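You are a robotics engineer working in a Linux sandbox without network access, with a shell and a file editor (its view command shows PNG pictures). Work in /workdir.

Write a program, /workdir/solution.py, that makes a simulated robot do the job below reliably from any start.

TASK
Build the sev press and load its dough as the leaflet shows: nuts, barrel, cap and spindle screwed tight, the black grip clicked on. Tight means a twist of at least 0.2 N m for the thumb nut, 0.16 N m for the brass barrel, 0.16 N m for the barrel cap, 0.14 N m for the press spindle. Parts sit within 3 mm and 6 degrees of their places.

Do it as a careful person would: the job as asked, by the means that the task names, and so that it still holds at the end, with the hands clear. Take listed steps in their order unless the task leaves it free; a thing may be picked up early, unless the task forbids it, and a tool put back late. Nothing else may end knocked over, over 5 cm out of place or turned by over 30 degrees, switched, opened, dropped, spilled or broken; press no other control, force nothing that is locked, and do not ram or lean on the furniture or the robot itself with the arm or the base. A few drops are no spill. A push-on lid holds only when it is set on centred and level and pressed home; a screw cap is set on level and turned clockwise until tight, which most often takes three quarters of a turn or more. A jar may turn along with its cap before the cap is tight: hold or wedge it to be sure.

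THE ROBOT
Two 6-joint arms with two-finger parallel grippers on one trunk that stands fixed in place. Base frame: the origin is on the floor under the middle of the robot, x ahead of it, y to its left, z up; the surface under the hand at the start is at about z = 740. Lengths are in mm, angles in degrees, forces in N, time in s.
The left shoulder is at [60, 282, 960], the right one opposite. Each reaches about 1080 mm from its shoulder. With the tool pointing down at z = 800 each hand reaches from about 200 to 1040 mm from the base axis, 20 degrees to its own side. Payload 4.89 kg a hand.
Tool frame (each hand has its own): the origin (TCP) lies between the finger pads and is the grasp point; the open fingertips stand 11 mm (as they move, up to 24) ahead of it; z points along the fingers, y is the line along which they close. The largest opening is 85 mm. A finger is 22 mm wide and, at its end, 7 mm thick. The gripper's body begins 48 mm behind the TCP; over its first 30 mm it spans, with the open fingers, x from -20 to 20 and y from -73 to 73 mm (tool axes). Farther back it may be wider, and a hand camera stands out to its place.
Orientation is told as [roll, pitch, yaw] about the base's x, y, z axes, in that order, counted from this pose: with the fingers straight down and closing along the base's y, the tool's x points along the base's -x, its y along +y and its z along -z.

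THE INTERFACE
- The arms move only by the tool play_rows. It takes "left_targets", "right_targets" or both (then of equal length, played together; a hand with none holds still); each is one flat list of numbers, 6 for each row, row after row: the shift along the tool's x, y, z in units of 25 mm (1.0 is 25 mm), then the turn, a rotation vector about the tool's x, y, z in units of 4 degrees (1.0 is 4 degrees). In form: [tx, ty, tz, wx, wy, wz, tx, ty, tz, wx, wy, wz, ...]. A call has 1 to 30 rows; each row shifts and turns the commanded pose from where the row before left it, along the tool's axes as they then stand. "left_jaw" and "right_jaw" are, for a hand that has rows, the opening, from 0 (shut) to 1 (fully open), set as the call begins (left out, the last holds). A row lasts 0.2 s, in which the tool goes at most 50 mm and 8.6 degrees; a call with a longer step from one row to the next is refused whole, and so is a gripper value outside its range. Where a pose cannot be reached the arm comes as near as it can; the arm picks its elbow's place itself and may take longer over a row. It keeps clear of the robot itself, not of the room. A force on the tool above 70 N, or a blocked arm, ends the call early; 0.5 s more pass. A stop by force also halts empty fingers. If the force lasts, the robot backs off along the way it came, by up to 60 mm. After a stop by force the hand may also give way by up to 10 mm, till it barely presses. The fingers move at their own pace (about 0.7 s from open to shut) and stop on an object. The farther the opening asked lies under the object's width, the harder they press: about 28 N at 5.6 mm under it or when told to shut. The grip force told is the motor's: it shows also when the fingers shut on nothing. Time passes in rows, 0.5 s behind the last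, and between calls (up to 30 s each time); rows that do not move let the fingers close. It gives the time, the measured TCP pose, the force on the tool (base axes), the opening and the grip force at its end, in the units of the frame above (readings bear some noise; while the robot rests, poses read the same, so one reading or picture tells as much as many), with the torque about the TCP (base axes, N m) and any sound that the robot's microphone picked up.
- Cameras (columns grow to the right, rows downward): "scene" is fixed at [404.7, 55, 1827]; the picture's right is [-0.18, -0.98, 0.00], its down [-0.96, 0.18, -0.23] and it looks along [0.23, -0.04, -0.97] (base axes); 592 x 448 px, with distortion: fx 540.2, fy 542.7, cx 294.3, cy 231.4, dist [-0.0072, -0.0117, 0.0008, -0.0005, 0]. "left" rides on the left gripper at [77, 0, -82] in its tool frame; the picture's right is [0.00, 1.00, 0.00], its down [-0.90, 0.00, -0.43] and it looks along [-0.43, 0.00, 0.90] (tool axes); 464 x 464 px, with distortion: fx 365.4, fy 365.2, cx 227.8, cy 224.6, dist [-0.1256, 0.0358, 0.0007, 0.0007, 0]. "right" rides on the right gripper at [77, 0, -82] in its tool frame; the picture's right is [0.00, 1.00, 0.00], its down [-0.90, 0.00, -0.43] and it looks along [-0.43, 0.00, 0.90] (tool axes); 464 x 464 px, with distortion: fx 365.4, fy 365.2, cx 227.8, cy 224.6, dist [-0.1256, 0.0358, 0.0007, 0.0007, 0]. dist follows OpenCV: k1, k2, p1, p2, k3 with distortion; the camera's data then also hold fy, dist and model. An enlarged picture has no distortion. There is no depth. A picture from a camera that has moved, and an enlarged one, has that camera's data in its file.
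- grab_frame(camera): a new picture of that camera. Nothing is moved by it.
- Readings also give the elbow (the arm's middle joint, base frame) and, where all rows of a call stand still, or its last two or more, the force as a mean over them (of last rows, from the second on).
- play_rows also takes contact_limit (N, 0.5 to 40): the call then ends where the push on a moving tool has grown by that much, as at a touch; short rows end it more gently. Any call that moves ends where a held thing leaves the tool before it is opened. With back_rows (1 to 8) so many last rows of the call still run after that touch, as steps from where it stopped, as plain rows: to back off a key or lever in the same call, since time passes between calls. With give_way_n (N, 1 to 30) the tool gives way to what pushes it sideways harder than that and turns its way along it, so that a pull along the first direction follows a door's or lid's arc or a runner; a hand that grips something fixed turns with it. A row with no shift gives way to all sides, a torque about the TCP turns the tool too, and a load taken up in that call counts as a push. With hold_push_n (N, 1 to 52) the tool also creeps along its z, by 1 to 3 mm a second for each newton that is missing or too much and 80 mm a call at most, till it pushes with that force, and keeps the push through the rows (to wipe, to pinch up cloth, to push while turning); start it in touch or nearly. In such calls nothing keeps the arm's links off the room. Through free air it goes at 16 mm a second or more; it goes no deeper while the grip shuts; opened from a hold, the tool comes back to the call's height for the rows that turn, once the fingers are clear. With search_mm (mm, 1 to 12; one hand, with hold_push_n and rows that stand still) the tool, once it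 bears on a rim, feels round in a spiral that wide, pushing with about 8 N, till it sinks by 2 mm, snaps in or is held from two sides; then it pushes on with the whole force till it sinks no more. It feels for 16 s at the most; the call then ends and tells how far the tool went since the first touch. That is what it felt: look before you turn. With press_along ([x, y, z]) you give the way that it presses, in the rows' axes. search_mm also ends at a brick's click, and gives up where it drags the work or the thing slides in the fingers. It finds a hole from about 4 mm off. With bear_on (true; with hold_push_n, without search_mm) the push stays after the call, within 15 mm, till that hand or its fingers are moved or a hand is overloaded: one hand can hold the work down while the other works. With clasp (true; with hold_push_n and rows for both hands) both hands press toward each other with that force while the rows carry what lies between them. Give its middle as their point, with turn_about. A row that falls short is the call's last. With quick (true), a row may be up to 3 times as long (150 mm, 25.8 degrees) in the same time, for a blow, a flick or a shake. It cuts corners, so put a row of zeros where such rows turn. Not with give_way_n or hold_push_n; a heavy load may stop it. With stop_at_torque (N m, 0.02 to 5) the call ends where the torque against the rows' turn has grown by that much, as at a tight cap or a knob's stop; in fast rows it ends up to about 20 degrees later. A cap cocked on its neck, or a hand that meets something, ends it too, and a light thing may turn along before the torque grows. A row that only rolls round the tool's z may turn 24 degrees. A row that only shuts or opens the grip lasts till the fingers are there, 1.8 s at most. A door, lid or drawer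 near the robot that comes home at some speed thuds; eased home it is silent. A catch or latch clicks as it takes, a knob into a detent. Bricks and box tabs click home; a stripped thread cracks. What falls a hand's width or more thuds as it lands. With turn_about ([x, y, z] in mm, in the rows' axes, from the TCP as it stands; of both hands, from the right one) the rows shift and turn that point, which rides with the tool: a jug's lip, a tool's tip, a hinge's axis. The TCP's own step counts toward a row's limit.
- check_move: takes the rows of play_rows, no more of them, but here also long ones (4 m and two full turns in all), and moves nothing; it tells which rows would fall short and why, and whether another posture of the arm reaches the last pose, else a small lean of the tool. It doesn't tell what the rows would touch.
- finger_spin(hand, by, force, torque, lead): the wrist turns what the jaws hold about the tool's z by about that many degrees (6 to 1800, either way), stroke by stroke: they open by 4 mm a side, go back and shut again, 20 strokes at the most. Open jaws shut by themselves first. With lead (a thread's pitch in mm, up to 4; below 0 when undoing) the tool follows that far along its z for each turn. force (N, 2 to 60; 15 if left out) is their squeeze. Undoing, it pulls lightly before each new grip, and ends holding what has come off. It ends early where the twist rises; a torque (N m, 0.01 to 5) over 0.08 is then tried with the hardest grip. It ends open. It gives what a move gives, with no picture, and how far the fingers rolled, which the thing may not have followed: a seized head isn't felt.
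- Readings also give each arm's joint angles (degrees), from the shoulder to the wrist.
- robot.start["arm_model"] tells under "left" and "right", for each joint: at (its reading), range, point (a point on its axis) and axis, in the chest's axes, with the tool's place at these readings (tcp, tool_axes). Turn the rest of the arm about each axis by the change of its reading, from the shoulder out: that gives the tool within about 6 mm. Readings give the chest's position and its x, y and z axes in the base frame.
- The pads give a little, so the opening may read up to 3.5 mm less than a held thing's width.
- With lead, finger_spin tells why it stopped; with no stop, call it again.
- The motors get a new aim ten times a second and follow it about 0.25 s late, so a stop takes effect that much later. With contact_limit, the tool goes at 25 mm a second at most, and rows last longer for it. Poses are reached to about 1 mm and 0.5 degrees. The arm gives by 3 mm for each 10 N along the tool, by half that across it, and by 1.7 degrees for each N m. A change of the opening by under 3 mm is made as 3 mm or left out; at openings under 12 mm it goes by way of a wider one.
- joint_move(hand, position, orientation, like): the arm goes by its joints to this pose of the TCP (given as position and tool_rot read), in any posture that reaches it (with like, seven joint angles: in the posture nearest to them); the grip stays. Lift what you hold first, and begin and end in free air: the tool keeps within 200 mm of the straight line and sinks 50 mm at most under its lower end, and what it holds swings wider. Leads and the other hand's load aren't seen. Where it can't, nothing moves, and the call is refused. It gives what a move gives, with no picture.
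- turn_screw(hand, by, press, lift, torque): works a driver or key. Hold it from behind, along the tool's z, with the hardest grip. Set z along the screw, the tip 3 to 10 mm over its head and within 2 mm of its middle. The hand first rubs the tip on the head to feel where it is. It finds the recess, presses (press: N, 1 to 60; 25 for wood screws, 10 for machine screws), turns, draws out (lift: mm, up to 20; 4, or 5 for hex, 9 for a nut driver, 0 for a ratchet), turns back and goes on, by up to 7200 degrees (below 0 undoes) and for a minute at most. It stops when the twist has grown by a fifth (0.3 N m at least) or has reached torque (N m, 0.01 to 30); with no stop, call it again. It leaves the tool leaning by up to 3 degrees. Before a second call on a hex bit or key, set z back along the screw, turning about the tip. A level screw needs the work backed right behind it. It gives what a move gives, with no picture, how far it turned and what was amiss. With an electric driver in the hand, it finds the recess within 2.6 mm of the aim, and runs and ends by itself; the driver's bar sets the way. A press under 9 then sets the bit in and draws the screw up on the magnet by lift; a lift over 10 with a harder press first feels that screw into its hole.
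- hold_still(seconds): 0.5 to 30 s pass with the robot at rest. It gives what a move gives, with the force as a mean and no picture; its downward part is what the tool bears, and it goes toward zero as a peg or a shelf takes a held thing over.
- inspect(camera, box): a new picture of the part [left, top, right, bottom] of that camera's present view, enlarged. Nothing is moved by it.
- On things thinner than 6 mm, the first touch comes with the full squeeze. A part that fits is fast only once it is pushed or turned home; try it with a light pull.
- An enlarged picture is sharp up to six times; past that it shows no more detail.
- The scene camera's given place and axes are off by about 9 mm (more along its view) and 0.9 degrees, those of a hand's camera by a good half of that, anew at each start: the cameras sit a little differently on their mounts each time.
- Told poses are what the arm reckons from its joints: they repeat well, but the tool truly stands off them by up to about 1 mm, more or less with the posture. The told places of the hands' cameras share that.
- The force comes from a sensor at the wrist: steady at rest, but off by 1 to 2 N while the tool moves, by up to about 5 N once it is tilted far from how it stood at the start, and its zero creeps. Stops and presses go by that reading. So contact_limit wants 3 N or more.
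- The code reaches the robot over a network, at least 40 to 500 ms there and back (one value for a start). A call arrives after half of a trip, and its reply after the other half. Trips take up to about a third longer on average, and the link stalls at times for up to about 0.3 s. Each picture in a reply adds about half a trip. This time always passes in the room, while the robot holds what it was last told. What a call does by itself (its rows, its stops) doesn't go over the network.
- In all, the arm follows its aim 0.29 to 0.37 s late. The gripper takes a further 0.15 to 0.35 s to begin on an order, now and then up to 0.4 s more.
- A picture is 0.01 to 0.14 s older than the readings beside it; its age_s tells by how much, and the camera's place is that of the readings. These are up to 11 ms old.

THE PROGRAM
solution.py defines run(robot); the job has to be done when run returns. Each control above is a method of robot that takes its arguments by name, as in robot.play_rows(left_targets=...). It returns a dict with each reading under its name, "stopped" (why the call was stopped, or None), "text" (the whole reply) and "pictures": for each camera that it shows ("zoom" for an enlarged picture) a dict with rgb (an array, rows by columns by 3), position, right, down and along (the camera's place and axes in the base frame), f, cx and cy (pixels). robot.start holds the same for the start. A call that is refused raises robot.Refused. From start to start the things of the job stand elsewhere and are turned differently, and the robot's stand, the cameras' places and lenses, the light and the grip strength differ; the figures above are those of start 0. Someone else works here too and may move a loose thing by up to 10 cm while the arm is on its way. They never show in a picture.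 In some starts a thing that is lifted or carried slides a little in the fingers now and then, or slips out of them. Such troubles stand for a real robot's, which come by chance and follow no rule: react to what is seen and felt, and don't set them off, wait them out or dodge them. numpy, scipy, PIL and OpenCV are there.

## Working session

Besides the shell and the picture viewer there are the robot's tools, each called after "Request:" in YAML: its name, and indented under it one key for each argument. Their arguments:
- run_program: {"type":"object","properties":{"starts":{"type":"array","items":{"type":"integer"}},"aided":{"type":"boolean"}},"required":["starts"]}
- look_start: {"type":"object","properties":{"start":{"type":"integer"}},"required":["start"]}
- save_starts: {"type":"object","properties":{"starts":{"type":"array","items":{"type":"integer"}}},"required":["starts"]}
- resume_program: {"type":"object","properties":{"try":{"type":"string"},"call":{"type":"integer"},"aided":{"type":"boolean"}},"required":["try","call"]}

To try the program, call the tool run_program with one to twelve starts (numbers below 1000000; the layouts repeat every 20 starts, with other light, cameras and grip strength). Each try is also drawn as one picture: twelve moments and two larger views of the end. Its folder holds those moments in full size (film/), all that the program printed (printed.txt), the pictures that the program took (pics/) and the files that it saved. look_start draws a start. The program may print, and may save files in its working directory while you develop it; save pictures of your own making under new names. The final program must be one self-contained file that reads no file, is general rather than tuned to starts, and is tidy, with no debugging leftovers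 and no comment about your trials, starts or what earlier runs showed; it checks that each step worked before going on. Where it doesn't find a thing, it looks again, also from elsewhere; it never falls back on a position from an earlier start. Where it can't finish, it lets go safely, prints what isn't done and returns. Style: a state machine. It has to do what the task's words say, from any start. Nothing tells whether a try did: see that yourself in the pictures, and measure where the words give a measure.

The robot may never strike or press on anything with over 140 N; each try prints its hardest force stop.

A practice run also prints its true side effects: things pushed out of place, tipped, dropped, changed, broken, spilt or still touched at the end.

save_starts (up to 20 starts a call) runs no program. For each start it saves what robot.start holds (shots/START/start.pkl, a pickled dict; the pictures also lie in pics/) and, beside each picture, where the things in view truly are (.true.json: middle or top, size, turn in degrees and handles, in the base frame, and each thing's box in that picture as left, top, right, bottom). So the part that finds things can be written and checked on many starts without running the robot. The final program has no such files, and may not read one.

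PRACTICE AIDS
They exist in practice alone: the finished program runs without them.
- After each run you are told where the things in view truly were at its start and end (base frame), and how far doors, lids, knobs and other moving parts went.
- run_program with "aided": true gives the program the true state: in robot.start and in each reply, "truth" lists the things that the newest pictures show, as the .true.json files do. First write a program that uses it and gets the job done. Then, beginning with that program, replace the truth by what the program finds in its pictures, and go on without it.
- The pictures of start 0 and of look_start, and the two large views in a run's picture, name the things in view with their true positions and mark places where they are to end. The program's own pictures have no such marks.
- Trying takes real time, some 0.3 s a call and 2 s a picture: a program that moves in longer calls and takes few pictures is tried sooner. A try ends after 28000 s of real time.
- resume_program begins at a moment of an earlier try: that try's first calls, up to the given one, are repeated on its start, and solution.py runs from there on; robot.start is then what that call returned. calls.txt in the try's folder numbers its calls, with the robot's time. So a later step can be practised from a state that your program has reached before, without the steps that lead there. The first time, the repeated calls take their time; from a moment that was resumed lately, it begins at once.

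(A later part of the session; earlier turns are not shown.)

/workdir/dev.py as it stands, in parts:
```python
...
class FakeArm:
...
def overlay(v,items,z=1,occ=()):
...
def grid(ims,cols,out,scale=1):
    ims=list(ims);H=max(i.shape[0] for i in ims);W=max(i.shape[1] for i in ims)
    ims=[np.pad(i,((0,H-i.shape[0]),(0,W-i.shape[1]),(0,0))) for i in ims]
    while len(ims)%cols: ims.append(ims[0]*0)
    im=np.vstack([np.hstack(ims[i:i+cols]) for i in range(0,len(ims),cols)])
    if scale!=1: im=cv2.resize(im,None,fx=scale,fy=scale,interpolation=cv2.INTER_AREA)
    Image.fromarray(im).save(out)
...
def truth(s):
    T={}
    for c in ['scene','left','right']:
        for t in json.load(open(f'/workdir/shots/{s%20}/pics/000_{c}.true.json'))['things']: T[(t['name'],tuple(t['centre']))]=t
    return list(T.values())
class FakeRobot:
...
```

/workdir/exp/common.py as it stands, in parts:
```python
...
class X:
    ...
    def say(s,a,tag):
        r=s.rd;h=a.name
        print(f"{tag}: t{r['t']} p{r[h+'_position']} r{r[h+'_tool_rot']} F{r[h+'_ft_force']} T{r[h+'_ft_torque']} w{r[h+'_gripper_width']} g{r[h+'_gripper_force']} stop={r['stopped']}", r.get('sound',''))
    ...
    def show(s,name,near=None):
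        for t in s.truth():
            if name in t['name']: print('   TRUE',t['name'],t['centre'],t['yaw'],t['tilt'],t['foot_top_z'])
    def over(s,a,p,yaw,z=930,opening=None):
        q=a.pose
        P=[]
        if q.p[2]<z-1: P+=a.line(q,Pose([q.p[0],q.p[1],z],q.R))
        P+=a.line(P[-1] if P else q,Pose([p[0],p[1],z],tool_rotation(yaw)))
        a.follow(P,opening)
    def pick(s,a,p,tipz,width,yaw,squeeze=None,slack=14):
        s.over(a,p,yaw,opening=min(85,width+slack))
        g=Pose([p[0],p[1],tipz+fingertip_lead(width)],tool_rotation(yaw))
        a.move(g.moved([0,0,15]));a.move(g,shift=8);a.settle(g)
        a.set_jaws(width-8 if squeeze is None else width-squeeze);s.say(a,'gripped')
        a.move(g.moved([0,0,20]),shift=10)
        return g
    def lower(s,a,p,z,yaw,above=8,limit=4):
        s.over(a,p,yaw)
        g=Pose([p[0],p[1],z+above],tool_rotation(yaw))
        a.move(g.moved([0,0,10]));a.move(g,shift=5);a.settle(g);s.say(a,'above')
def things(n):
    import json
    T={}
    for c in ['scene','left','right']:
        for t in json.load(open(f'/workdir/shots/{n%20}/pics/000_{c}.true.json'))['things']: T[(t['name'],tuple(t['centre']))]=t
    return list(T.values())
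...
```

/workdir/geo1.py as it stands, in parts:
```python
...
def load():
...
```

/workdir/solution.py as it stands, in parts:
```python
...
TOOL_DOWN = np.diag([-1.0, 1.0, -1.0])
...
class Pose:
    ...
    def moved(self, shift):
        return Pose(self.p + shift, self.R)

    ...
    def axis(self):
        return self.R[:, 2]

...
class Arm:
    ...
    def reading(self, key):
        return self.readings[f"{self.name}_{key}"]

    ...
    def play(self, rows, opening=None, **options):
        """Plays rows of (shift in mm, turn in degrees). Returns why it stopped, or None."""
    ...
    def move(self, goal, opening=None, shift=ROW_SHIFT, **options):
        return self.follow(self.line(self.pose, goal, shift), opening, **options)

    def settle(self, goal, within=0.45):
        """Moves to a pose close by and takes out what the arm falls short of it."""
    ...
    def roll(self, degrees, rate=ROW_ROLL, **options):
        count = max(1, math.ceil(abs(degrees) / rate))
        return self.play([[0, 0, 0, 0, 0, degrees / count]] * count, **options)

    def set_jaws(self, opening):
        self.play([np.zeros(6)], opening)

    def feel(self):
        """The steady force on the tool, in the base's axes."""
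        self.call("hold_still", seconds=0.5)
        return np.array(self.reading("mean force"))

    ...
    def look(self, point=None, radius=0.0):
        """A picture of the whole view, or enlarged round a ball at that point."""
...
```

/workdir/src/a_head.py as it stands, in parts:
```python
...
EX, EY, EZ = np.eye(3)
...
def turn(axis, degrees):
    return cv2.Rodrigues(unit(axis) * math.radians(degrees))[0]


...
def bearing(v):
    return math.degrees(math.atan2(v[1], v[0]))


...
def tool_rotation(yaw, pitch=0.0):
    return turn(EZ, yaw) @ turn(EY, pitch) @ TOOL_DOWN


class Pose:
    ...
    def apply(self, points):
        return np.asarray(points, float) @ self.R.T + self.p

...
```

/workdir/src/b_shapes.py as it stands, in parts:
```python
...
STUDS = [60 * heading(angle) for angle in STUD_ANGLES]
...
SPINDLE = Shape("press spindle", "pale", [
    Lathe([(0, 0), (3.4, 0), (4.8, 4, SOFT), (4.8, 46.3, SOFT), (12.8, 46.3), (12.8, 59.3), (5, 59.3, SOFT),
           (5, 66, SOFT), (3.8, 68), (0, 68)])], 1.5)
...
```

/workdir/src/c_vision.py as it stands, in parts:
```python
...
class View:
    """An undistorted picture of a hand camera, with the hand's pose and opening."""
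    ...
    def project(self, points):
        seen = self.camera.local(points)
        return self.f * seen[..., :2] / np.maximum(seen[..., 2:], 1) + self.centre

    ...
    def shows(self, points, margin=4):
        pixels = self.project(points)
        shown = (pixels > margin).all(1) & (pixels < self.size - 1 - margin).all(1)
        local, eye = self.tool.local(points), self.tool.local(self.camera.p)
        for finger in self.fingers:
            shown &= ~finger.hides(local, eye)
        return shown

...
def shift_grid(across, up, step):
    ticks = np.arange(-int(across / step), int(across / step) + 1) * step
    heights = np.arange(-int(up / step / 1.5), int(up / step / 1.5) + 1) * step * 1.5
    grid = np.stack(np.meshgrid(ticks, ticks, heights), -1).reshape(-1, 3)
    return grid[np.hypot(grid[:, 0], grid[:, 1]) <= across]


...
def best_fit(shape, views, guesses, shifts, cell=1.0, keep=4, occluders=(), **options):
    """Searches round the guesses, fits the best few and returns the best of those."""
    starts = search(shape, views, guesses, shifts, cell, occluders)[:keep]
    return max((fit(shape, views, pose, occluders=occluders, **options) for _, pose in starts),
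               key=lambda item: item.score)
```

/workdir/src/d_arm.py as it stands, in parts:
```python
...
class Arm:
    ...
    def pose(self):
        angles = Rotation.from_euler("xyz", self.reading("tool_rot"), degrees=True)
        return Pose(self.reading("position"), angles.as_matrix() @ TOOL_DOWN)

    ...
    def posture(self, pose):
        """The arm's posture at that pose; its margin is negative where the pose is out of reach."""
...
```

```bash
cd /workdir && head -48 runs/007_start4/printed.txt | cut -c1-330; echo; head -40 runs/007_start9/printed.txt | grep -v TRUE | cut -c1-260
```

```text
gripped: t12.9 p[715.6, 260.2, 776.9] r[0.1, 0.0, 0.0] F[0.1, -0.9, 2.6] T[-0.06, 0.04, 0.0] w73.7 g20.2 stop=None 
above: t22.1 p[638.5, 83.6, 784.8] r[-0.3, -0.1, -14.3] F[0.1, 0.4, 0.3] T[-0.05, 0.02, 0.02] w73.7 g20.2 stop=None 
dish down: t23.9 p[638.8, 83.5, 780.0] r[-0.2, -0.1, -14.3] F[-0.1, -0.3, 0.1] T[0.04, -0.08, 0.01] w73.7 g20.4 stop=stopped in row 5 (left hand): the force on the tool changed by as much as was asked; the commanded pose now lies on the row's line, as far along as the tool got 
gripped: t36.4 p[629.8, 251.8, 796.8] r[0.0, 0.0, 0.4] F[0.5, 0.0, -0.1] T[0.0, 0.07, 0.03] w17.5 g18.5 stop=None 
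above: t46.0 p[696.9, 69.3, 860.5] r[-0.1, -0.3, -14.3] F[0.0, 0.0, -0.4] T[0.0, 0.02, 0.01] w17.5 g18.0 stop=None 
sleeve down: t49.6 p[697.1, 69.6, 799.7] r[-0.1, -0.3, -14.3] F[1.0, -0.1, -0.3] T[0.03, 0.13, 0.01] w17.5 g17.8 stop=stopped in row 14 (left hand): the force on the tool changed by as much as was asked; the commanded pose now lies on the row's line, as far along as the tool got 
gripped: t59.8 p[585.3, 295.1, 797.4] r[-0.1, 0.0, -0.1] F[0.3, -0.3, -0.3] T[0.04, 0.07, 0.02] w18.0 g21.8 stop=None 
above: t70.1 p[622.2, 142.3, 860.8] r[-0.2, 0.1, -74.1] F[0.0, -0.6, -0.1] T[0.1, 0.01, 0.02] w18.0 g22.5 stop=None 
sleeve down: t73.7 p[622.4, 141.8, 800.6] r[-0.2, 0.0, -74.1] F[-0.8, -0.3, 0.4] T[0.02, -0.06, 0.02] w18.0 g22.3 stop=stopped in row 14 (left hand): the force on the tool changed by as much as was asked; the commanded pose now lies on the row's line, as far along as the tool got 
gripped: t87.6 p[592.2, 434.6, 797.0] r[-0.1, 0.1, 0.0] F[0.1, -0.3, -0.4] T[0.05, 0.03, 0.02] w18.0 g22.6 stop=None 
above: t95.0 p[597.5, 40.8, 860.4] r[-0.1, -0.1, 46.3] F[0.0, -0.7, -0.3] T[0.09, 0.01, 0.03] w18.0 g22.7 stop=None 
sleeve down: t98.6 p[597.8, 40.7, 800.1] r[-0.1, -0.2, 46.3] F[0.8, -0.1, 0.3] T[-0.01, 0.05, 0.01] w18.0 g22.0 stop=stopped in row 14 (left hand): the force on the tool changed by as much as was asked; the commanded pose now lies on the row's line, as far along as the tool got 
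gripped: t114.3 p[695.6, 408.8, 772.8] r[-0.7, 0.2, 24.1] F[-2.3, 2.4, 17.5] T[-0.67, -0.13, 0.0] w67.9 g26.0 stop=None 
above: t124.3 p[639.7, 83.4, 829.6] r[-0.1, -0.1, 46.2] F[0.0, -0.3, -1.7] T[0.05, 0.0, 0.04] w67.9 g25.7 stop=None 
cradle down: t126.2 p[638.9, 83.2, 822.7] r[0.0, -0.1, 46.2] F[0.1, -0.7, -1.9] T[0.08, 0.04, 0.03] w67.9 g25.5 stop=stopped in row 6 (left hand): the force on the tool changed by as much as was asked; the commanded pose now lies on the row's line, as far along as the tool got 
search: t135.4 p[635.3, 81.7, 807.5] r[-1.3, -0.7, 48.1] F[1.5, -0.7, -2.0] T[0.03, 0.01, 0.09] w67.9 g24.8 stop=stopped in row 3 (left hand): it sank and bears again, or is held from two sides; the commanded pose is now the measured one 
   TEXT t: 135.4 | left_position: [635.3, 81.7, 807.5] | left_tool_rot: [-1.3, -0.7, 48.1] | left_ft_force: [1.5, -0.7, -2.0] | left_mean force: [-1.31, -0.73, 4.53] | left_ft_torque: [0.03, 0.01, 0.09] | left_gripper_width: 67.9 | left_gripper_force: 24.8 | left_joint angles: [18.9, 36.2, 0.0, 94.7, 132.3, 90.1, 67.0] | left_el
   TRUE press base [639.0, 84.0, 774.0] -104.0 0 [740.0, 808.0]
   TRUE catch dish [638.0, 84.0, 764.0] -104.0 0 [752.0, 776.0]
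   TRUE leg sleeve [697.0, 70.0, 773.0] 17.0 0 [752.0, 794.0]
   TRUE leg sleeve [622.0, 142.0, 773.0] -164.0 0 [752.0, 794.0]
   TRUE leg sleeve [597.0, 40.0, 773.0] -5.0 0 [752.0, 794.0]
   TRUE three-armed cradle [635.0, 98.0, 801.0] 16.0 0 [794.0, 808.0]
   TRUE steel die [535.0, -95.0, 755.0] -90.0 0 [749.0, 761.0]
   TRUE dough roll [639.0, -262.0, 768.0] -40.0 0 [749.0, 787.0]
   TRUE white piston [604.0, -91.0, 760.0] -29.0 0 [749.0, 771.0]
   TRUE thumb nut [545.0, 228.0, 756.0] 3.0 0 [749.0, 764.0]
   TRUE thumb nut [522.0, 305.0, 756.0] -89.0 0 [749.0, 764.0]
   TRUE thumb nut [517.0, 399.0, 756.0] 11.0 0 [749.0, 764.0]
   TRUE brass barrel [742.0, -213.0, 782.0] 134.0 0 [749.0, 814.0]
   TRUE barrel cap [556.0, -182.0, 759.0] -96.0 0 [749.0, 769.0]
   TRUE press spindle [723.0, -63.0, 759.0] 17.0 80 [738.0, 781.0]
   TRUE black hand grip [399.0, -176.0, 753.0] -109.0 0 [740.0, 766.0]
gripped: t149.9 p[546.1, 221.9, 777.9] r[-0.2, 0.0, 0.1] F[0.1, 0.1, -0.2] T[-0.01, 0.01, 0.02] w25.7 g20.4 stop=None 
above: t157.2 p[697.2, 69.4, 840.5] r[0.1, 0.1, 0.1] F[-0.1, 0.2, -0.2] T[-0.01, -0.01, 0.03] w25.7 g20.2 stop=None 
nut down: t158.7 p[697.3, 69.6, 836.6] r[0.0, 0.1, 0.1] F[0.2, -0.6, -1.9] T[0.02, -0.01, 0.03] w23.5 g17.2 stop=stopped in row 4 (left hand): the force on the tool changed by as much as was asked; the commanded pose now lies on the row's line, as far along as the tool got 
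spin: t224.8 p[697.2, 69.7, 834.5] r[-0.1, -0.1, 0.1] F[-0.2, -0.6, -0.7] T[0.08, -0.02, 0.03] w36.0 g0.2 stop=None 
   TEXT t: 224.8 | left_position: [697.2, 69.7, 834.5] | left_tool_rot: [-0.1, -0.1, 0.1] | left_ft_force: [-0.2, -0.6, -0.7] | left_mean force: [0.08, -0.59, -0.63] | left_ft_torque: [0.08, -0.02, 0.03] | left_gripper_width: 36.0 | left_gripper_force: 0.2 | left_joint angles: [18.2, 41.1, 0.0, 80.3, 121.5, 90.0, 18.3] | left_el
spin: t276.6 p[697.1, 69.5, 832.8] r[-0.5, -0.3, -23.9] F[0.1, -0.3, -1.0] T[0.03, 0.0, 0.04] w36.0 g0.0 stop=the twist at the wrist rose to the torque asked for 
   TEXT t: 276.6 | left_position: [697.1, 69.5, 832.8] | left_tool_rot: [-0.5, -0.3, -23.9] | left_ft_force: [0.1, -0.3, -1.0] | left_mean force: [0.0, -0.5, -0.67] | left_ft_torque: [0.03, 0.0, 0.04] | left_gripper_width: 36.0 | left_gripper_force: 0.0 | left_joint angles: [18.0, 41.1, 0.0, 80.5, 121.9, 89.5, -5.9] | left_elbow
   TRUE thumb nut [697.0, 70.0, 809.0] -45.0 0 [802.0, 817.0]
   TRUE thumb nut [522.0, 305.0, 756.0] -89.0 0 [749.0, 764.0]
   TRUE thumb nut [517.0, 399.0, 756.0] 11.0 0 [749.0, 764.0]
   TRUE press base [639.0, 84.0, 774.0] -104.0 0 [740.0, 808.0]
gripped: t291.6 p[525.7, 299.9, 776.8] r[0.1, 0.2, 0.0] F[0.2, -0.2, -0.2] T[0.03, 0.03, 0.04] w25.7 g20.3 stop=None 
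above: t300.8 p[622.3, 142.0, 840.3] r[0.1, 0.3, 0.0] F[-0.2, -0.6, -1.1] T[0.07, -0.03, 0.03] w25.7 g20.3 stop=None 
nut down: t302.5 p[622.3, 142.2, 835.5] r[0.1, 0.3, 0.0] F[0.5, -0.3, 0.4] T[0.02, 0.05, 0.05] w25.7 g20.4 stop=stopped in row 5 (left hand): the force on the tool changed by as much as was asked; the commanded pose now lies on the row's line, as far along as the tool got 
back: t306.0 p[623.0, 142.0, 835.5] r[0.1, -0.1, 150.3] F[-0.1, -0.7, 0.0] T[0.08, 0.0, 0.03] w34.8 g0.2 stop=None 

gripped: t11.5 p[765.2, 260.3, 776.0] r[0.0, 0.0, 0.0] F[-0.5, -0.4, 2.6] T[0.09, 0.01, 0.01] w73.6 g17.5 stop=None 
above: t20.4 p[718.4, 82.5, 785.1] r[-0.1, -0.4, -3.0] F[-0.4, 0.3, -0.4] T[-0.03, -0.07, 0.01] w73.6 g18.2 stop=None 
dish down: t22.1 p[718.6, 82.7, 779.2] r[0.0, -0.4, -3.0] F[0.0, -0.1, 1.0] T[0.02, -0.03, 0.0] w73.6 g17.4 stop=stopped in row 5 (left hand): the force on the tool changed by as much as was asked; the commanded pose now lies on the row's line, as far along as
gripped: t33.7 p[673.2, 255.1, 796.6] r[0.0, 0.0, -0.1] F[0.2, 0.4, 0.0] T[-0.05, 0.02, -0.01] w18.0 g16.2 stop=None 
above: t41.6 p[778.3, 78.8, 860.5] r[-0.2, 0.0, -3.2] F[0.0, 0.2, 0.2] T[-0.02, -0.01, 0.02] w18.0 g15.8 stop=None 
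sleeve down: t45.1 p[778.4, 79.0, 799.2] r[-0.2, 0.0, -3.2] F[0.0, -0.2, 0.7] T[0.02, 0.0, 0.02] w18.0 g15.4 stop=stopped in row 14 (left hand): the force on the tool changed by as much as was asked; the commanded pose now lies on the row's line, as far along 
gripped: t54.9 p[642.1, 463.3, 797.2] r[0.3, 0.0, -0.2] F[-0.3, 0.6, 0.2] T[-0.08, -0.02, 0.01] w17.6 g19.6 stop=None 
above: t66.7 p[691.5, 135.5, 859.6] r[0.4, -0.1, -62.9] F[-0.7, 0.1, -0.5] T[-0.03, -0.12, 0.0] w17.6 g19.7 stop=None 
sleeve down: t70.2 p[691.3, 135.3, 799.7] r[0.4, -0.1, -62.9] F[-0.1, 0.3, 0.5] T[-0.04, -0.01, 0.02] w17.3 g18.7 stop=stopped in row 14 (left hand): the force on the tool changed by as much as was asked; the commanded pose now lies on the row's line, as far a
gripped: t82.8 p[646.6, 375.9, 797.0] r[-0.2, -0.1, 0.0] F[-0.2, 0.2, -0.2] T[-0.02, -0.04, 0.0] w18.0 g15.3 stop=None 
above: t91.0 p[685.4, 31.4, 860.5] r[0.3, 0.0, 56.9] F[-0.3, 0.2, 0.5] T[-0.02, -0.06, 0.0] w17.6 g19.6 stop=None 
sleeve down: t94.6 p[685.6, 32.3, 799.7] r[0.3, 0.0, 56.9] F[0.0, 0.0, 1.2] T[0.01, -0.04, 0.01] w17.3 g18.8 stop=stopped in row 14 (left hand): the force on the tool changed by as much as was asked; the commanded pose now lies on the row's line, as far along 
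gripped: t108.6 p[751.8, 398.5, 768.2] r[0.1, 0.4, -26.2] F[-2.1, -0.7, 3.5] T[-0.05, 0.03, -0.07] w68.0 g21.9 stop=None 
above: t115.4 p[718.1, 81.9, 830.0] r[-0.2, -0.1, -2.9] F[-0.4, -0.2, -0.7] T[0.04, -0.04, 0.03] w68.0 g22.2 stop=None 
cradle down: t118.1 p[718.8, 82.2, 815.3] r[-0.2, 0.0, -2.9] F[3.2, 1.6, -1.7] T[-0.05, 0.0, 0.07] w68.0 g22.7 stop=stopped in row 10 (left hand): the force on the tool changed by as much as was asked; the commanded pose now lies on the row's line, as far alon
search: t136.6 p[724.3, 81.3, 796.1] r[-0.5, 1.0, -5.2] F[-9.6, 6.1, 3.9] T[0.04, 0.01, -0.03] w67.7 g22.3 stop=None 
   TEXT t: 136.6 | left_position: [724.3, 81.3, 796.1] | left_tool_rot: [-0.5, 1.0, -5.2] | left_ft_force: [-9.6, 6.1, 3.9] | left_mean force: [1.07, 0.52, 5.95] | left_ft_torque: [0.04, 0.01, -0.03] | left_gripper_width: 67.7 | left_gripper_force: 22.3 | left
gripped: t148.9 p[574.8, 240.1, 777.2] r[0.0, 0.0, 0.0] F[-0.9, -0.2, 0.6] T[0.03, -0.12, 0.0] w25.6 g22.6 stop=None 
above: t158.1 p[778.3, 79.0, 839.8] r[-0.1, 0.1, 0.0] F[-0.4, 0.0, 0.6] T[0.02, -0.06, 0.01] w18.0 g0.0 stop=None 
nut down: t160.3 p[778.0, 78.9, 826.0] r[-0.1, 0.1, 0.0] F[-0.1, 0.2, 1.0] T[-0.02, -0.01, 0.0] w18.0 g0.1 stop=None 
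spin: t221.3 p[776.9, 78.2, 826.7] r[0.2, 0.9, -30.4] F[-0.3, 0.4, 0.1] T[-0.05, -0.03, -0.01] w14.4 g0.1 stop=it turns too hard, or the strokes slip, at about 0.09 N m 
   TEXT t: 221.3 | left_position: [776.9, 78.2, 826.7] | left_tool_rot: [0.2, 0.9, -30.4] | left_ft_force: [-0.3, 0.4, 0.1] | left_mean force: [-0.21, 0.35, 0.02] | left_ft_torque: [-0.05, -0.03, -0.01] | left_gripper_width: 14.4 | left_gripper_force: 0.1 | le
```

```bash
cd /workdir; sed -n 48,56p runs/007_start4/printed.txt | cut -c1-200; echo; sed -n 36,72p runs/007_start9/printed.txt | grep -v TRUE | cut -c1-230; grep -m1 -A3 "^spin" runs/007_start4/calls.txt; sed -n 75,90p runs/007_start4/calls.txt | cut -c1-200
```

```text
back: t306.0 p[623.0, 142.0, 835.5] r[0.1, -0.1, 150.3] F[-0.1, -0.7, 0.0] T[0.08, 0.0, 0.03] w34.8 g0.2 stop=None 
shut: t307.6 p[623.0, 142.0, 835.6] r[0.1, -0.1, 150.2] F[0.1, -0.4, 0.2] T[0.04, 0.03, 0.04] w0.0 g21.2 stop=None 
roll: t311.4 p[622.4, 141.6, 831.7] r[-0.2, -0.2, -150.0] F[-0.8, -1.7, 3.8] T[-0.04, 0.0, 0.04] w0.0 g20.9 stop=None 
shut: t318.4 p[622.3, 141.4, 831.7] r[-0.1, 0.0, 149.9] F[-0.4, -0.7, 1.9] T[0.0, 0.08, 0.02] w0.0 g16.0 stop=None 
roll: t319.4 p[622.2, 141.4, 831.8] r[0.0, 0.0, 139.2] F[0.7, 0.0, 0.3] T[0.0, 0.12, 0.06] w0.0 g20.7 stop=stopped in row 3 (left hand): the held thing left the tool; the commanded pose is now the mea
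   TEXT t: 319.4 | left_position: [622.2, 141.4, 831.8] | left_tool_rot: [0.0, 0.0, 139.2] | left_ft_force: [0.7, 0.0, 0.3] | left_ft_torque: [0.0, 0.12, 0.06] | left_gripper_width: 0.0 | left_gripper
   TRUE thumb nut [697.0, 70.0, 809.0] -45.0 0 [802.0, 817.0]
   TRUE thumb nut [472.0, 186.0, 747.0] -31.0 180 [740.0, 755.0]
   TRUE thumb nut [517.0, 399.0, 756.0] 11.0 0 [749.0, 764.0]

nut down: t160.3 p[778.0, 78.9, 826.0] r[-0.1, 0.1, 0.0] F[-0.1, 0.2, 1.0] T[-0.02, -0.01, 0.0] w18.0 g0.1 stop=None 
spin: t221.3 p[776.9, 78.2, 826.7] r[0.2, 0.9, -30.4] F[-0.3, 0.4, 0.1] T[-0.05, -0.03, -0.01] w14.4 g0.1 stop=it turns too hard, or the strokes slip, at about 0.09 N m 
   TEXT t: 221.3 | left_position: [776.9, 78.2, 826.7] | left_tool_rot: [0.2, 0.9, -30.4] | left_ft_force: [-0.3, 0.4, 0.1] | left_mean force: [-0.21, 0.35, 0.02] | left_ft_torque: [-0.05, -0.03, -0.01] | left_gripper_width: 14.4 
gripped: t236.1 p[575.7, 300.5, 777.2] r[-0.4, -0.2, 0.1] F[-0.2, 0.0, 0.4] T[0.01, -0.04, 0.0] w25.6 g21.9 stop=None 
above: t242.6 p[690.9, 135.7, 840.2] r[-0.1, 0.0, 0.2] F[0.2, 0.1, 0.4] T[-0.02, 0.03, 0.01] w25.6 g22.0 stop=None 
nut down: t244.3 p[690.2, 136.0, 835.0] r[0.0, 0.1, 0.2] F[-1.8, 2.6, -0.5] T[-0.03, 0.02, 0.0] w25.6 g22.6 stop=stopped in row 5 (left hand): the force on the tool changed by as much as was asked; the commanded pose now lies on t
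back: t247.9 p[690.7, 135.3, 836.0] r[0.2, 0.1, 150.0] F[-0.4, 0.2, 0.1] T[-0.01, -0.07, 0.0] w34.7 g0.1 stop=None 
shut: t249.2 p[691.0, 135.7, 836.1] r[0.0, 0.1, 150.1] F[0.7, 2.4, 0.6] T[0.07, -0.14, 0.02] w24.8 g22.5 stop=None 
roll: t253.1 p[691.5, 136.4, 834.8] r[-0.2, -0.2, -150.3] F[0.9, 3.4, 2.4] T[0.02, -0.04, 0.02] w23.6 g22.7 stop=None 
shut: t260.0 p[691.2, 135.9, 833.3] r[0.0, 0.1, 150.2] F[0.9, 2.5, 0.7] T[0.01, -0.06, 0.0] w25.2 g22.4 stop=None 
roll: t263.8 p[691.0, 136.3, 832.3] r[-0.2, -0.2, -150.0] F[0.7, 3.2, 4.7] T[0.06, -0.09, 0.04] w25.2 g22.6 stop=None 
shut: t270.7 p[691.0, 135.9, 830.8] r[0.3, 0.0, 150.2] F[0.7, 2.4, 0.3] T[0.03, -0.06, 0.02] w25.2 g22.8 stop=None 
roll: t274.5 p[690.0, 135.5, 829.3] r[-0.2, -0.4, -150.2] F[-5.3, 1.7, 4.2] T[-0.04, -0.05, 0.03] w23.6 g22.7 stop=None 
shut: t281.6 p[691.3, 135.7, 828.1] r[0.0, 0.1, 150.3] F[0.0, 1.4, 0.2] T[-0.02, -0.07, 0.02] w25.2 g22.3 stop=None 
roll: t285.4 p[691.5, 136.4, 826.8] r[-0.1, -0.3, -150.3] F[-0.3, 4.0, 2.8] T[0.07, -0.05, 0.01] w25.2 g23.0 stop=None 
shut: t291.6 p[691.2, 135.9, 825.9] r[0.4, -0.1, 150.1] F[0.3, 1.9, 0.7] T[0.03, -0.09, 0.01] w25.2 g22.6 stop=None 
roll: t295.4 p[690.6, 135.7, 825.4] r[0.1, -0.4, -150.1] F[-4.9, 1.7, 4.2] T[-0.03, -0.07, 0.15] w23.9 g23.4 stop=None 
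shut: t302.1 p[691.1, 135.8, 825.5] r[0.2, 0.0, 150.1] F[-0.4, 1.3, 3.8] T[0.03, -0.03, -0.02] w25.2 g22.8 stop=None 
roll: t307.2 p[690.4, 135.0, 825.2] r[0.0, -0.4, -100.4] F[0.6, 0.4, 0.6] T[0.0, 0.03, -0.21] w23.6 g22.7 stop=stopped in row 14 (left hand): the torque grew by the amount asked; the commanded pose is now the measured one 
   TEXT t: 307.2 | left_position: [690.4, 135.0, 825.2] | left_tool_rot: [0.0, -0.4, -100.4] | left_ft_force: [0.6, 0.4, 0.6] | left_ft_torque: [0.0, 0.03, -0.21] | left_gripper_width: 23.6 | left_gripper_force: 22.7 | left_joint 
gripped: t320.9 p[617.2, 218.8, 777.5] r[-0.1, 0.0, 0.0] F[-0.2, 0.1, 0.1] T[-0.02, -0.02, 0.0] w23.6 g18.1 stop=None 
above: t330.2 p[685.9, 32.0, 840.3] r[0.0, 0.0, 0.5] F[-0.2, 0.7, -0.2] T[-0.09, -0.03, 0.01] w23.6 g17.5 stop=None 
nut down: t331.8 p[685.6, 31.9, 836.5] r[0.0, 0.0, 0.5] F[-0.3, 0.1, 0.4] T[0.0, -0.05, 0.01] w23.6 g18.0 stop=stopped in row 5 (left hand): the force on the tool changed by as much as was asked; the commanded pose now lies on the
back: t335.3 p[685.4, 32.3, 836.6] r[0.1, -0.1, 150.5] F[-0.1, 0.3, 0.6] T[-0.02, 0.0, 0.01] w34.0 g0.1 stop=None 
shut: t336.9 p[685.4, 32.2, 836.7] r[0.1, -0.1, 150.5] F[0.0, 0.1, 0.6] T[0.01, 0.0, 0.01] w0.0 g17.7 stop=None 
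roll: t340.6 p[685.0, 31.5, 831.7] r[-0.1, 0.0, -149.9] F[-0.7, 0.3, 5.9] T[-0.05, -0.01, 0.03] w0.0 g17.1 stop=None 
shut: t347.8 p[685.1, 31.8, 831.8] r[0.1, 0.0, 150.5] F[-0.7, 0.2, 4.1] T[0.01, 0.07, -0.01] w0.0 g13.2 stop=None 
roll: t348.9 p[685.2, 31.7, 831.9] r[0.1, 0.0, 133.6] F[-0.4, -0.1, 0.3] T[0.04, -0.06, 0.03] w0.0 g18.6 stop=stopped in row 3 (left hand): the held thing left the tool; the commanded pose is now the measured one 
   TEXT t: 348.9 | left_position: [685.2, 31.7, 831.9] | left_tool_rot: [0.1, 0.0, 133.6] | left_ft_force: [-0.4, -0.1, 0.3] | left_ft_torque: [0.04, -0.06, 0.03] | left_gripper_width: 0.0 | left_gripper_force: 18.6 | left_joint a
75 121.2 s play_rows
76 122.2 s play_rows
77 123.3 s play_rows
78 124.3 s play_rows
79 126.2 s play_rows
80 135.4 s play_rows
81 137.1 s play_rows
82 138.8 s play_rows
83 141.0 s play_rows
84 141.2 s grab_frame
85 142.7 s play_rows
86 144.1 s play_rows
87 145.4 s play_rows
88 146.4 s play_rows
89 147.4 s play_rows
90 148.5 s play_rows
```

View /workdir/runs/007_start9/film.png

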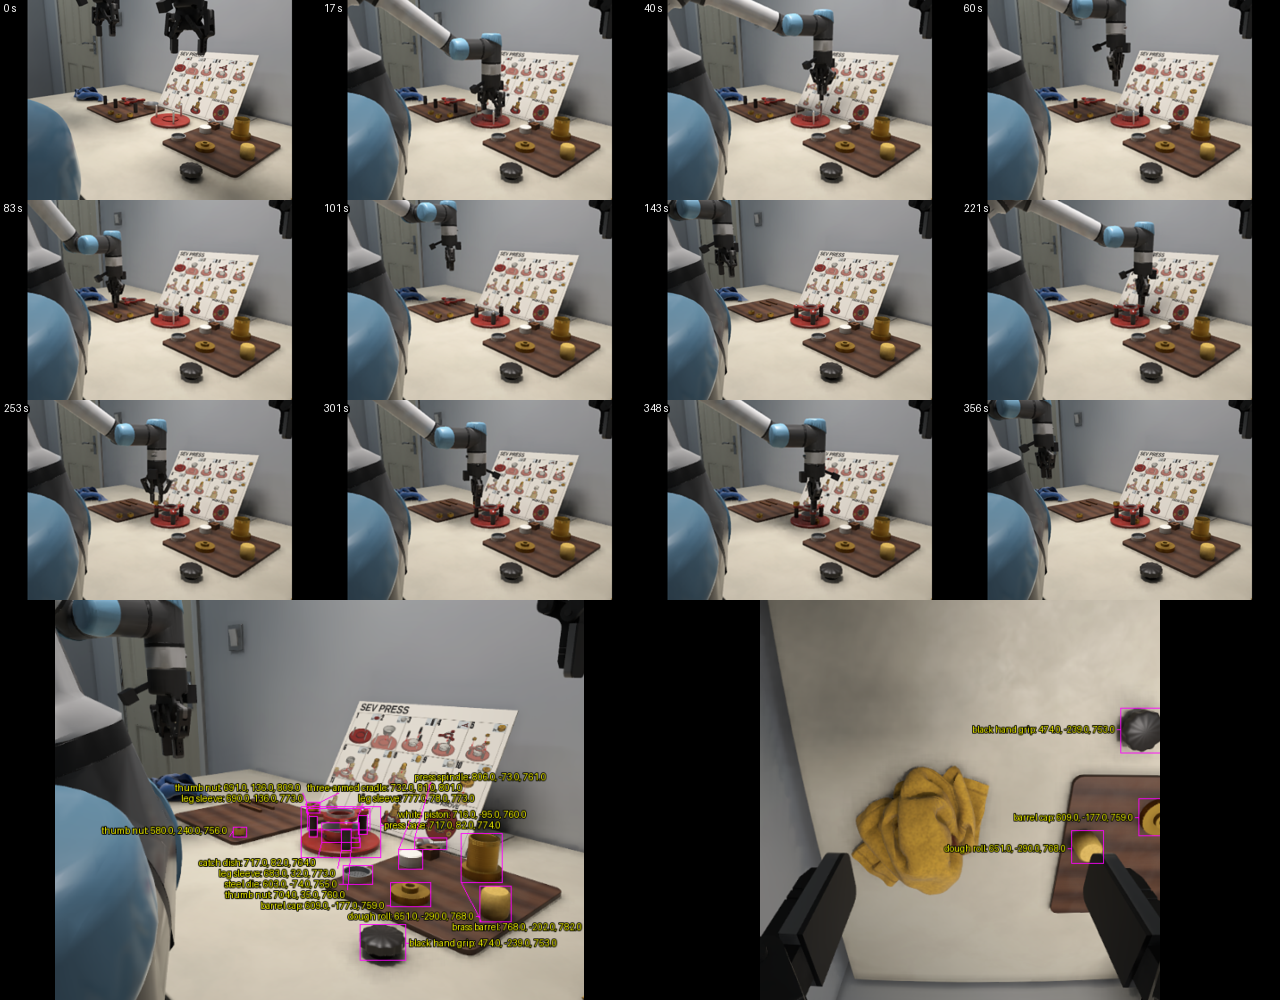

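```bash
cd /workdir
cat > t2.py <<'E'
exec(open('dev.py').read())
r=FakeRobot(0);arms={h:Arm(r,h,dict(r.start)) for h in('left','right')}
print(arms['left'].column)
for s in range(20):
    T=truth(s);b=[t for t in T if t['name']=='press base'][0];B=Pose([*b['centre'][:2],740],turn(EZ,b['yaw']))
    o=[]
    for h,a in arms.items():
        m=lambda p,z:round(a.posture(Pose([p[0],p[1],z],tool_rotation(0))).margin) 
        o.append((h[0],m(B.p,910),m(B.p,970),min(m(B.apply(q),865) for q in STUDS),
          min((m(t['centre'],790),t['name'][-5:]) for t in T if (t['centre'][1]>b['centre'][1])==(h=='left') and t!=b and 'board' not in t['name']),[m(t['centre'],790) for t in T if 'spindle' in t['name']]))
    print(s,o)
D=pickle.load(open('runs/006_start4/survey.pkl','rb'))
c=np.array([723,-63,759.])
vs=[View(d['pic'],FakeArm(d)) for d in D if d['h']=='right'];vs=[v for v in vs if v.shows(c[None],30)[0]]
Rs=[turn(EZ,a)@turn(EY,80) for a in range(0,360,10)]
it=best_fit(SPINDLE,vs,[Pose(c-R@SPINDLE.middle,R) for R in Rs],shift_grid(10,8,1))
print(len(vs),it.score,it.middle,it.pose.axis,bearing(it.pose.axis))
ims=[]
for v in vs:
    u=v.project(c).astype(int);im=overlay(v,[it],3);ims.append(im[max(0,u[1]*3-170):u[1]*3+170,max(0,u[0]*3-170):u[0]*3+170])
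grid(ims,4,'v/a.png')
E
python3 t2.py
```

```text
[ 60.  420.  959.9]
0 [('l', 60, 60, 60, (60, ' dish'), [-42]), ('r', 60, 57, 50, (60, ' grip'), [60])]
1 [('l', 60, 60, 60, (60, ' dish'), [5]), ('r', 3, -13, -35, (34, 'indle'), [34])]
2 [('l', 60, 60, 60, (60, ' dish'), [60]), ('r', 60, 60, 48, (35, ' grip'), [60])]
3 [('l', 60, 60, 60, (60, ' dish'), [-40]), ('r', 46, 29, 12, (53, ' grip'), [60])]
4 [('l', 60, 60, 60, (60, ' dish'), [60]), ('r', 60, 60, 60, (44, ' grip'), [60])]
5 [('l', 60, 60, 60, (60, ' dish'), [60]), ('r', 60, 53, 41, (6, ' grip'), [60])]
6 [('l', 60, 60, 60, (60, ' dish'), [60]), ('r', 16, -1, -26, (13, 'indle'), [13])]
7 [('l', 60, 60, 60, (60, ' dish'), [60]), ('r', 60, 60, 60, (1, ' grip'), [60])]
8 [('l', 60, 60, 60, (60, ' dish'), [10]), ('r', 60, 60, 60, (33, ' grip'), [60])]
9 [('l', 60, 60, 60, (60, ' dish'), [24]), ('r', 60, 51, 33, (60, ' grip'), [60])]
10 [('l', 60, 60, 60, (60, ' dish'), [43]), ('r', 35, 18, -6, (36, ' roll'), [60])]
11 [('l', 60, 60, 60, (60, ' dish'), [-9]), ('r', 60, 60, 33, (53, 'indle'), [53])]
12 [('l', 60, 60, 60, (60, ' dish'), [60]), ('r', 60, 60, 60, (56, ' grip'), [60])]
13 [('l', 60, 60, 60, (60, ' dish'), [34]), ('r', 60, 60, 60, (60, ' grip'), [60])]
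14 [('l', 60, 60, 60, (60, ' dish'), [28]), ('r', 60, 60, 60, (-15, ' grip'), [60])]
15 [('l', 60, 60, 60, (60, ' dish'), [60]), ('r', 57, 40, 21, (60, ' grip'), [60])]
16 [('l', 60, 60, 60, (60, ' dish'), [29]), ('r', 52, 34, 5, (27, 'indle'), [27])]
17 [('l', 60, 60, 60, (60, ' dish'), [44]), ('r', 60, 60, 60, (46, ' grip'), [60])]
18 [('l', 60, 60, 60, (60, ' dish'), [60]), ('r', 60, 60, 60, (-19, ' grip'), [60])]
19 [('l', 60, 59, 44, (60, ' dish'), [-45]), ('r', 60, 60, 60, (60, ' grip'), [60])]
4 0.5263447257761718 [730.07252259 -64.64452864 750.56844886] [-0.73865637  0.65303062  0.16714598] 138.5207752882232
```

View /workdir/v/a.png

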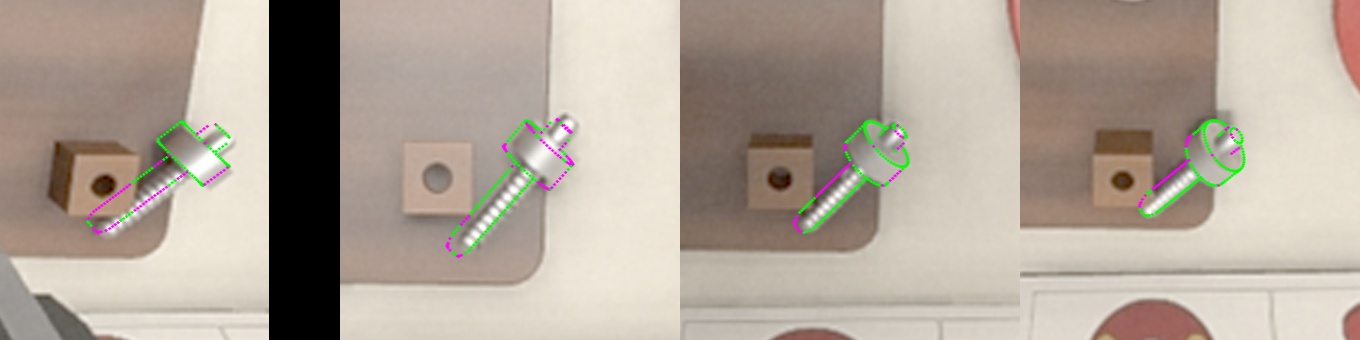

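```bash
cd /workdir && cat > exp/e2.py <<'E'
def screw(x,a,tag,width,torque,push,strokes=8,first=True):
    for i in range(strokes):
        if i or not first:
            a.play([np.zeros(6)]+[[0,0,0,0,0,-60]]*5,width+10,quick=True);x.say(a,'back')
            a.set_jaws(0);x.say(a,'shut')
        st=a.roll(300,rate=20,hold_push_n=push,stop_at_torque=torque);x.say(a,tag+' roll')
        if st: break
def run(robot):
    x=X(robot);L,R=x.L,x.R
    T=things(4);get=lambda k:[t for t in T if k in t['name']]
    B=np.array([639,84,740.])
    L.move(Pose([450,480,1080],tool_rotation(0)))
    t=get('die')[0]
    g=x.pick(R,t['centre'],749+6,48.8,0)
    x.lower(R,B,g.p[2]+(808-749),0,above=4)
    R.move(R.pose.moved([0,0,-14]),shift=2,contact_limit=4);x.say(R,'die down')
    R.set_jaws(60);x.over(R,[500,-250],0);x.show('die')
    t=get('brass')[0]
    g=x.pick(R,t['centre'],749+38,49.4,0)
    x.over(R,B,0,z=930)
    sw=R.posture(R.pose).angles[0]
    x.lower(R,B,g.p[2]+(814-749),sw+150,above=4)
    R.move(R.pose.moved([0,0,-20]),shift=2,contact_limit=4);x.say(R,'barrel down')
    screw(x,R,'barrel',49.4,0.25,5)
    R.set_jaws(62);x.over(R,[500,-250],0,z=960);x.show('brass');x.show('base');x.show('cradle');x.show('die')
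    t=get('dough')[0]
    x.over(R,t['centre'],0,opening=55)
    g=Pose([*t['centre'][:2],749+24+22.3],tool_rotation(0));R.move(g.moved([0,0,15]));R.move(g,shift=8);R.settle(g)
    for w in (39.5,38.7,38,37.3,36.5,35.5):
        R.set_jaws(46);R.set_jaws(w);R.feel();x.say(R,f'dough {w}')
        if R.reading('gripper_force')>3: break
    R.move(g.moved([0,0,20]),shift=10);R.feel();x.say(R,'lifted')
    x.over(R,B,0,z=960);R.move(Pose([*B[:2],g.p[2]+(868-749)+4],tool_rotation(0)));R.settle(Pose([*B[:2],g.p[2]+(868-749)+4],tool_rotation(0)))
    R.move(R.pose.moved([0,0,-30]),shift=3,contact_limit=4);x.say(R,'dough down')
    R.set_jaws(52);x.over(R,[500,-250],0,z=960);x.show('dough')
    t=get('piston')[0]
    g=x.pick(R,t['centre'],749+12,41,0)
    x.over(R,B,0,z=960);G=Pose([*B[:2],g.p[2]+(868-749)+4],tool_rotation(0));R.move(G);R.settle(G)
    R.move(R.pose.moved([0,0,-20]),shift=2,contact_limit=4);x.say(R,'piston down')
    R.set_jaws(52);x.over(R,[500,-250],0,z=960);x.show('piston');x.show('dough')
    t=get('cap')[0]
    g=x.pick(R,t['centre'],749+2,58,0)
    x.over(R,B,sw+150,z=960);G=Pose([*B[:2],g.p[2]+(868-749)+4],tool_rotation(sw+150));R.move(G);R.settle(G)
    R.move(R.pose.moved([0,0,-20]),shift=2,contact_limit=4);x.say(R,'cap down')
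    screw(x,R,'cap',58,0.25,5)
    R.set_jaws(70);x.over(R,[500,-250],0,z=980);x.show('cap');x.show('base');x.show('piston')
    ax=turn(EZ,142)@turn(EY,80)@EZ
    S=Pose(np.array([723,-63,759])-34*ax,turn(EZ,142)@turn(EY,80))
    # tool in the spindle's frame
    Rt=turn(EY,-45)@TOOL_DOWN
    if (S.R@Rt)[2,0]<0: Rt=Rt@turn(EZ,180)
    inS=Pose(np.array([0,0,53.])-Rt[:,2]*17,Rt)
    G=S@inS;print('posture',R.posture(G).angles,R.posture(G).margin)
    R.move(G.moved([0,0,150]),40);R.move(G.moved(-G.axis*30));R.move(G,shift=5,contact_limit=4);x.say(R,'at spindle');R.set_jaws(0);x.say(R,'spindle gripped')
    R.move(G.moved([0,0,30]),shift=10);R.move(G.moved([0,0,220]))
    best=max((R.posture(Pose([*B[:2],885],turn(EZ,a))@inS).margin-abs(R.posture(Pose([*B[:2],885],turn(EZ,a))@inS).spin)*.1-(100 if (Pose([*B[:2],885],turn(EZ,a))@inS).axis[0]<0.3 else 0),a) for a in range(0,360,15))
    G=Pose([*B[:2],885],turn(EZ,best[1]))@inS;print(best,R.posture(G).angles)
    R.move(G.moved([0,0,30]));R.move(G);R.settle(G);R.look()
    R.move(R.pose.moved([0,0,-25]),shift=2,contact_limit=4);x.say(R,'spindle down');x.show('spindle')
    R.set_jaws(40);x.show('spindle');R.move(R.pose.moved(-R.pose.axis*40),shift=10);x.over(R,[500,-250],0,z=1020);x.show('spindle')
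E
cat src/[a-d]_*.py exp/common.py exp/e2.py > solution.py; sed -n 80,86p runs/007_start4/calls.txt
```

```text
80 135.4 s play_rows
81 137.1 s play_rows
82 138.8 s play_rows
83 141.0 s play_rows
84 141.2 s grab_frame
85 142.7 s play_rows
86 144.1 s play_rows
```

Request:
resume_program:
  try: "007_start4"
  call: 83
  aided: true

```text
start 4: the program crashed; ended at 199 s after 35 calls; force stops 0; side effects: sev barrel is still touched; picture: runs/008_start4/film.png
truly, at the start (base frame, mm): press base middle [639.0, 84.0, 774.0], turned -104.0 degrees; catch dish middle [715.0, 260.0, 761.0], turned -90.0 degrees; leg sleeve middle [630.0, 252.0, 770.0], turned 34.0 degrees; leg sleeve middle [585.0, 295.0, 770.0], turned -90.0 degrees; leg sleeve middle [592.0, 435.0, 770.0], turned -50.0 degrees; three-armed cradle middle [696.0, 422.0, 764.0], turned -6.0 degrees; steel die middle [535.0, -95.0, 755.0], turned -90.0 degrees; dough roll middle [639.0, -262.0, 768.0], turned -40.0 degrees; white piston middle [604.0, -91.0, 760.0], turned -29.0 degrees; thumb nut middle [546.0, 222.0, 756.0], turned 2.0 degrees; thumb nut middle [525.0, 300.0, 756.0], turned -90.0 degrees; thumb nut middle [522.0, 394.0, 756.0], turned 10.0 degrees; brass barrel middle [742.0, -213.0, 782.0], turned 134.0 degrees; barrel cap middle [556.0, -182.0, 759.0], turned -96.0 degrees; press spindle middle [723.0, -63.0, 759.0], turned 17.0 degrees; black hand grip middle [399.0, -176.0, 753.0], turned -109.0 degrees
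truly, at the end (base frame, mm): press base middle [639.0, 84.0, 774.0], turned -104.0 degrees; catch dish middle [638.0, 84.0, 764.0], turned -104.0 degrees; leg sleeve middle [697.0, 69.0, 773.0], turned 16.0 degrees; leg sleeve middle [622.0, 143.0, 773.0], turned -162.0 degrees; leg sleeve middle [597.0, 40.0, 773.0], turned -5.0 degrees; three-armed cradle middle [635.0, 99.0, 801.0], turned 16.0 degrees; steel die middle [639.0, 85.0, 808.0], turned -92.0 degrees; dough roll middle [639.0, -262.0, 768.0], turned -40.0 degrees; white piston middle [604.0, -91.0, 760.0], turned -29.0 degrees; thumb nut middle [545.0, 228.0, 756.0], turned 3.0 degrees; thumb nut middle [522.0, 305.0, 756.0], turned -89.0 degrees; thumb nut middle [517.0, 399.0, 756.0], turned 11.0 degrees; brass barrel middle [639.0, 85.0, 838.0], turned 15.0 degrees; barrel cap middle [556.0, -182.0, 759.0], turned -96.0 degrees; press spindle middle [723.0, -63.0, 760.0], turned 17.0 degrees; black hand grip middle [399.0, -176.0, 753.0], turned -109.0 degrees
gripped: t153.6 p[535.4, -94.8, 775.9] r[0.3, -0.1, 0.0] F[0.2, 0.2, -0.1] T[-0.04, 0.0, 0.0] w48.5 g20.0 stop=None 
above: t163.4 p[638.6, 83.4, 839.0] r[-0.1, -0.4, -0.4] F[0.7, 0.1, -0.3] T[-0.03, 0.1, 0.01] w48.5 g20.0 stop=None 
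die down: t165.5 p[639.1, 83.5, 829.1] r[0.0, -0.4, -0.5] F[0.7, -0.6, 0.4] T[0.08, 0.09, 0.01] w48.5 g20.2 stop=stopped in row 7 (right hand): the force on the tool changed by as much as was asked; the commanded pose now lies on the row's line, as far along as the tool got 
   TRUE steel die [639.0, 84.0, 808.0] -90.0 0 [802.0, 814.0]
gripped: t178.4 p[741.9, -213.0, 808.4] r[0.0, -0.4, 0.1] F[0.4, -0.1, -0.2] T[0.0, 0.02, 0.01] w49.2 g25.8 stop=None 
above: t193.1 p[638.7, 84.9, 877.0] r[-0.2, 0.1, -178.9] F[0.4, -0.3, -2.2] T[0.04, 0.05, -0.01] w49.2 g25.8 stop=None 
barrel down: t195.3 p[638.5, 84.8, 867.6] r[-0.2, 0.1, -178.9] F[0.6, -0.1, -1.9] T[0.04, 0.07, -0.01] w49.2 g25.8 stop=stopped in row 8 (right hand): the force on the tool changed by as much as was asked; the commanded pose now lies on the row's line, as far along as the tool got 
barrel roll: t199.2 p[638.6, 84.7, 865.4] r[-0.1, 0.2, -119.0] F[0.6, -0.5, 2.5] T[0.0, 0.1, 0.04] w49.2 g25.4 stop=None 
Traceback (most recent call last):
  File "solution.py", line 696, in run
    screw(x,R,'barrel',49.4,0.25,5)
    ~~~~~^^^^^^^^^^^^^^^^^^^^^^^^^^
  File "solution.py", line 676, in screw
    a.play([np.zeros(6)]+[[0,0,0,0,0,-60]]*5,width+10,quick=True);x.say(a,'back')
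    ~~~~~~^^^^^^^^^^^^^^^^^^^^^^^^^^^^^^^^^^^^^^^^^^^^^^^^^^^^^^^
  File "solution.py", line 570, in play
    stopped = self.call("play_rows", **options)["stopped"]
              ~~~~~~~~~^^^^^^^^^^^^^^^^^^^^^^^^
  File "solution.py", line 559, in call
    reply = getattr(self.robot, control)(**arguments)
Refused: row 2 steps farther than a row can; nothing moved
```

```bash
cd /workdir; d=$(ls -d runs/* | tail -1); cut -c1-215 $d/printed.txt
```

```text
gripped: t153.6 p[535.4, -94.8, 775.9] r[0.3, -0.1, 0.0] F[0.2, 0.2, -0.1] T[-0.04, 0.0, 0.0] w48.5 g20.0 stop=None 
above: t163.4 p[638.6, 83.4, 839.0] r[-0.1, -0.4, -0.4] F[0.7, 0.1, -0.3] T[-0.03, 0.1, 0.01] w48.5 g20.0 stop=None 
die down: t165.5 p[639.1, 83.5, 829.1] r[0.0, -0.4, -0.5] F[0.7, -0.6, 0.4] T[0.08, 0.09, 0.01] w48.5 g20.2 stop=stopped in row 7 (right hand): the force on the tool changed by as much as was asked; the commanded po
   TRUE steel die [639.0, 84.0, 808.0] -90.0 0 [802.0, 814.0]
gripped: t178.4 p[741.9, -213.0, 808.4] r[0.0, -0.4, 0.1] F[0.4, -0.1, -0.2] T[0.0, 0.02, 0.01] w49.2 g25.8 stop=None 
above: t193.1 p[638.7, 84.9, 877.0] r[-0.2, 0.1, -178.9] F[0.4, -0.3, -2.2] T[0.04, 0.05, -0.01] w49.2 g25.8 stop=None 
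barrel down: t195.3 p[638.5, 84.8, 867.6] r[-0.2, 0.1, -178.9] F[0.6, -0.1, -1.9] T[0.04, 0.07, -0.01] w49.2 g25.8 stop=stopped in row 8 (right hand): the force on the tool changed by as much as was asked; the comma
barrel roll: t199.2 p[638.6, 84.7, 865.4] r[-0.1, 0.2, -119.0] F[0.6, -0.5, 2.5] T[0.0, 0.1, 0.04] w49.2 g25.4 stop=None 
Traceback (most recent call last):
  File "solution.py", line 696, in run
    screw(x,R,'barrel',49.4,0.25,5)
    ~~~~~^^^^^^^^^^^^^^^^^^^^^^^^^^
  File "solution.py", line 676, in screw
    a.play([np.zeros(6)]+[[0,0,0,0,0,-60]]*5,width+10,quick=True);x.say(a,'back')
    ~~~~~~^^^^^^^^^^^^^^^^^^^^^^^^^^^^^^^^^^^^^^^^^^^^^^^^^^^^^^^
  File "solution.py", line 570, in play
    stopped = self.call("play_rows", **options)["stopped"]
              ~~~~~~~~~^^^^^^^^^^^^^^^^^^^^^^^^
  File "solution.py", line 559, in call
    reply = getattr(self.robot, control)(**arguments)
Refused: row 2 steps farther than a row can; nothing moved
```

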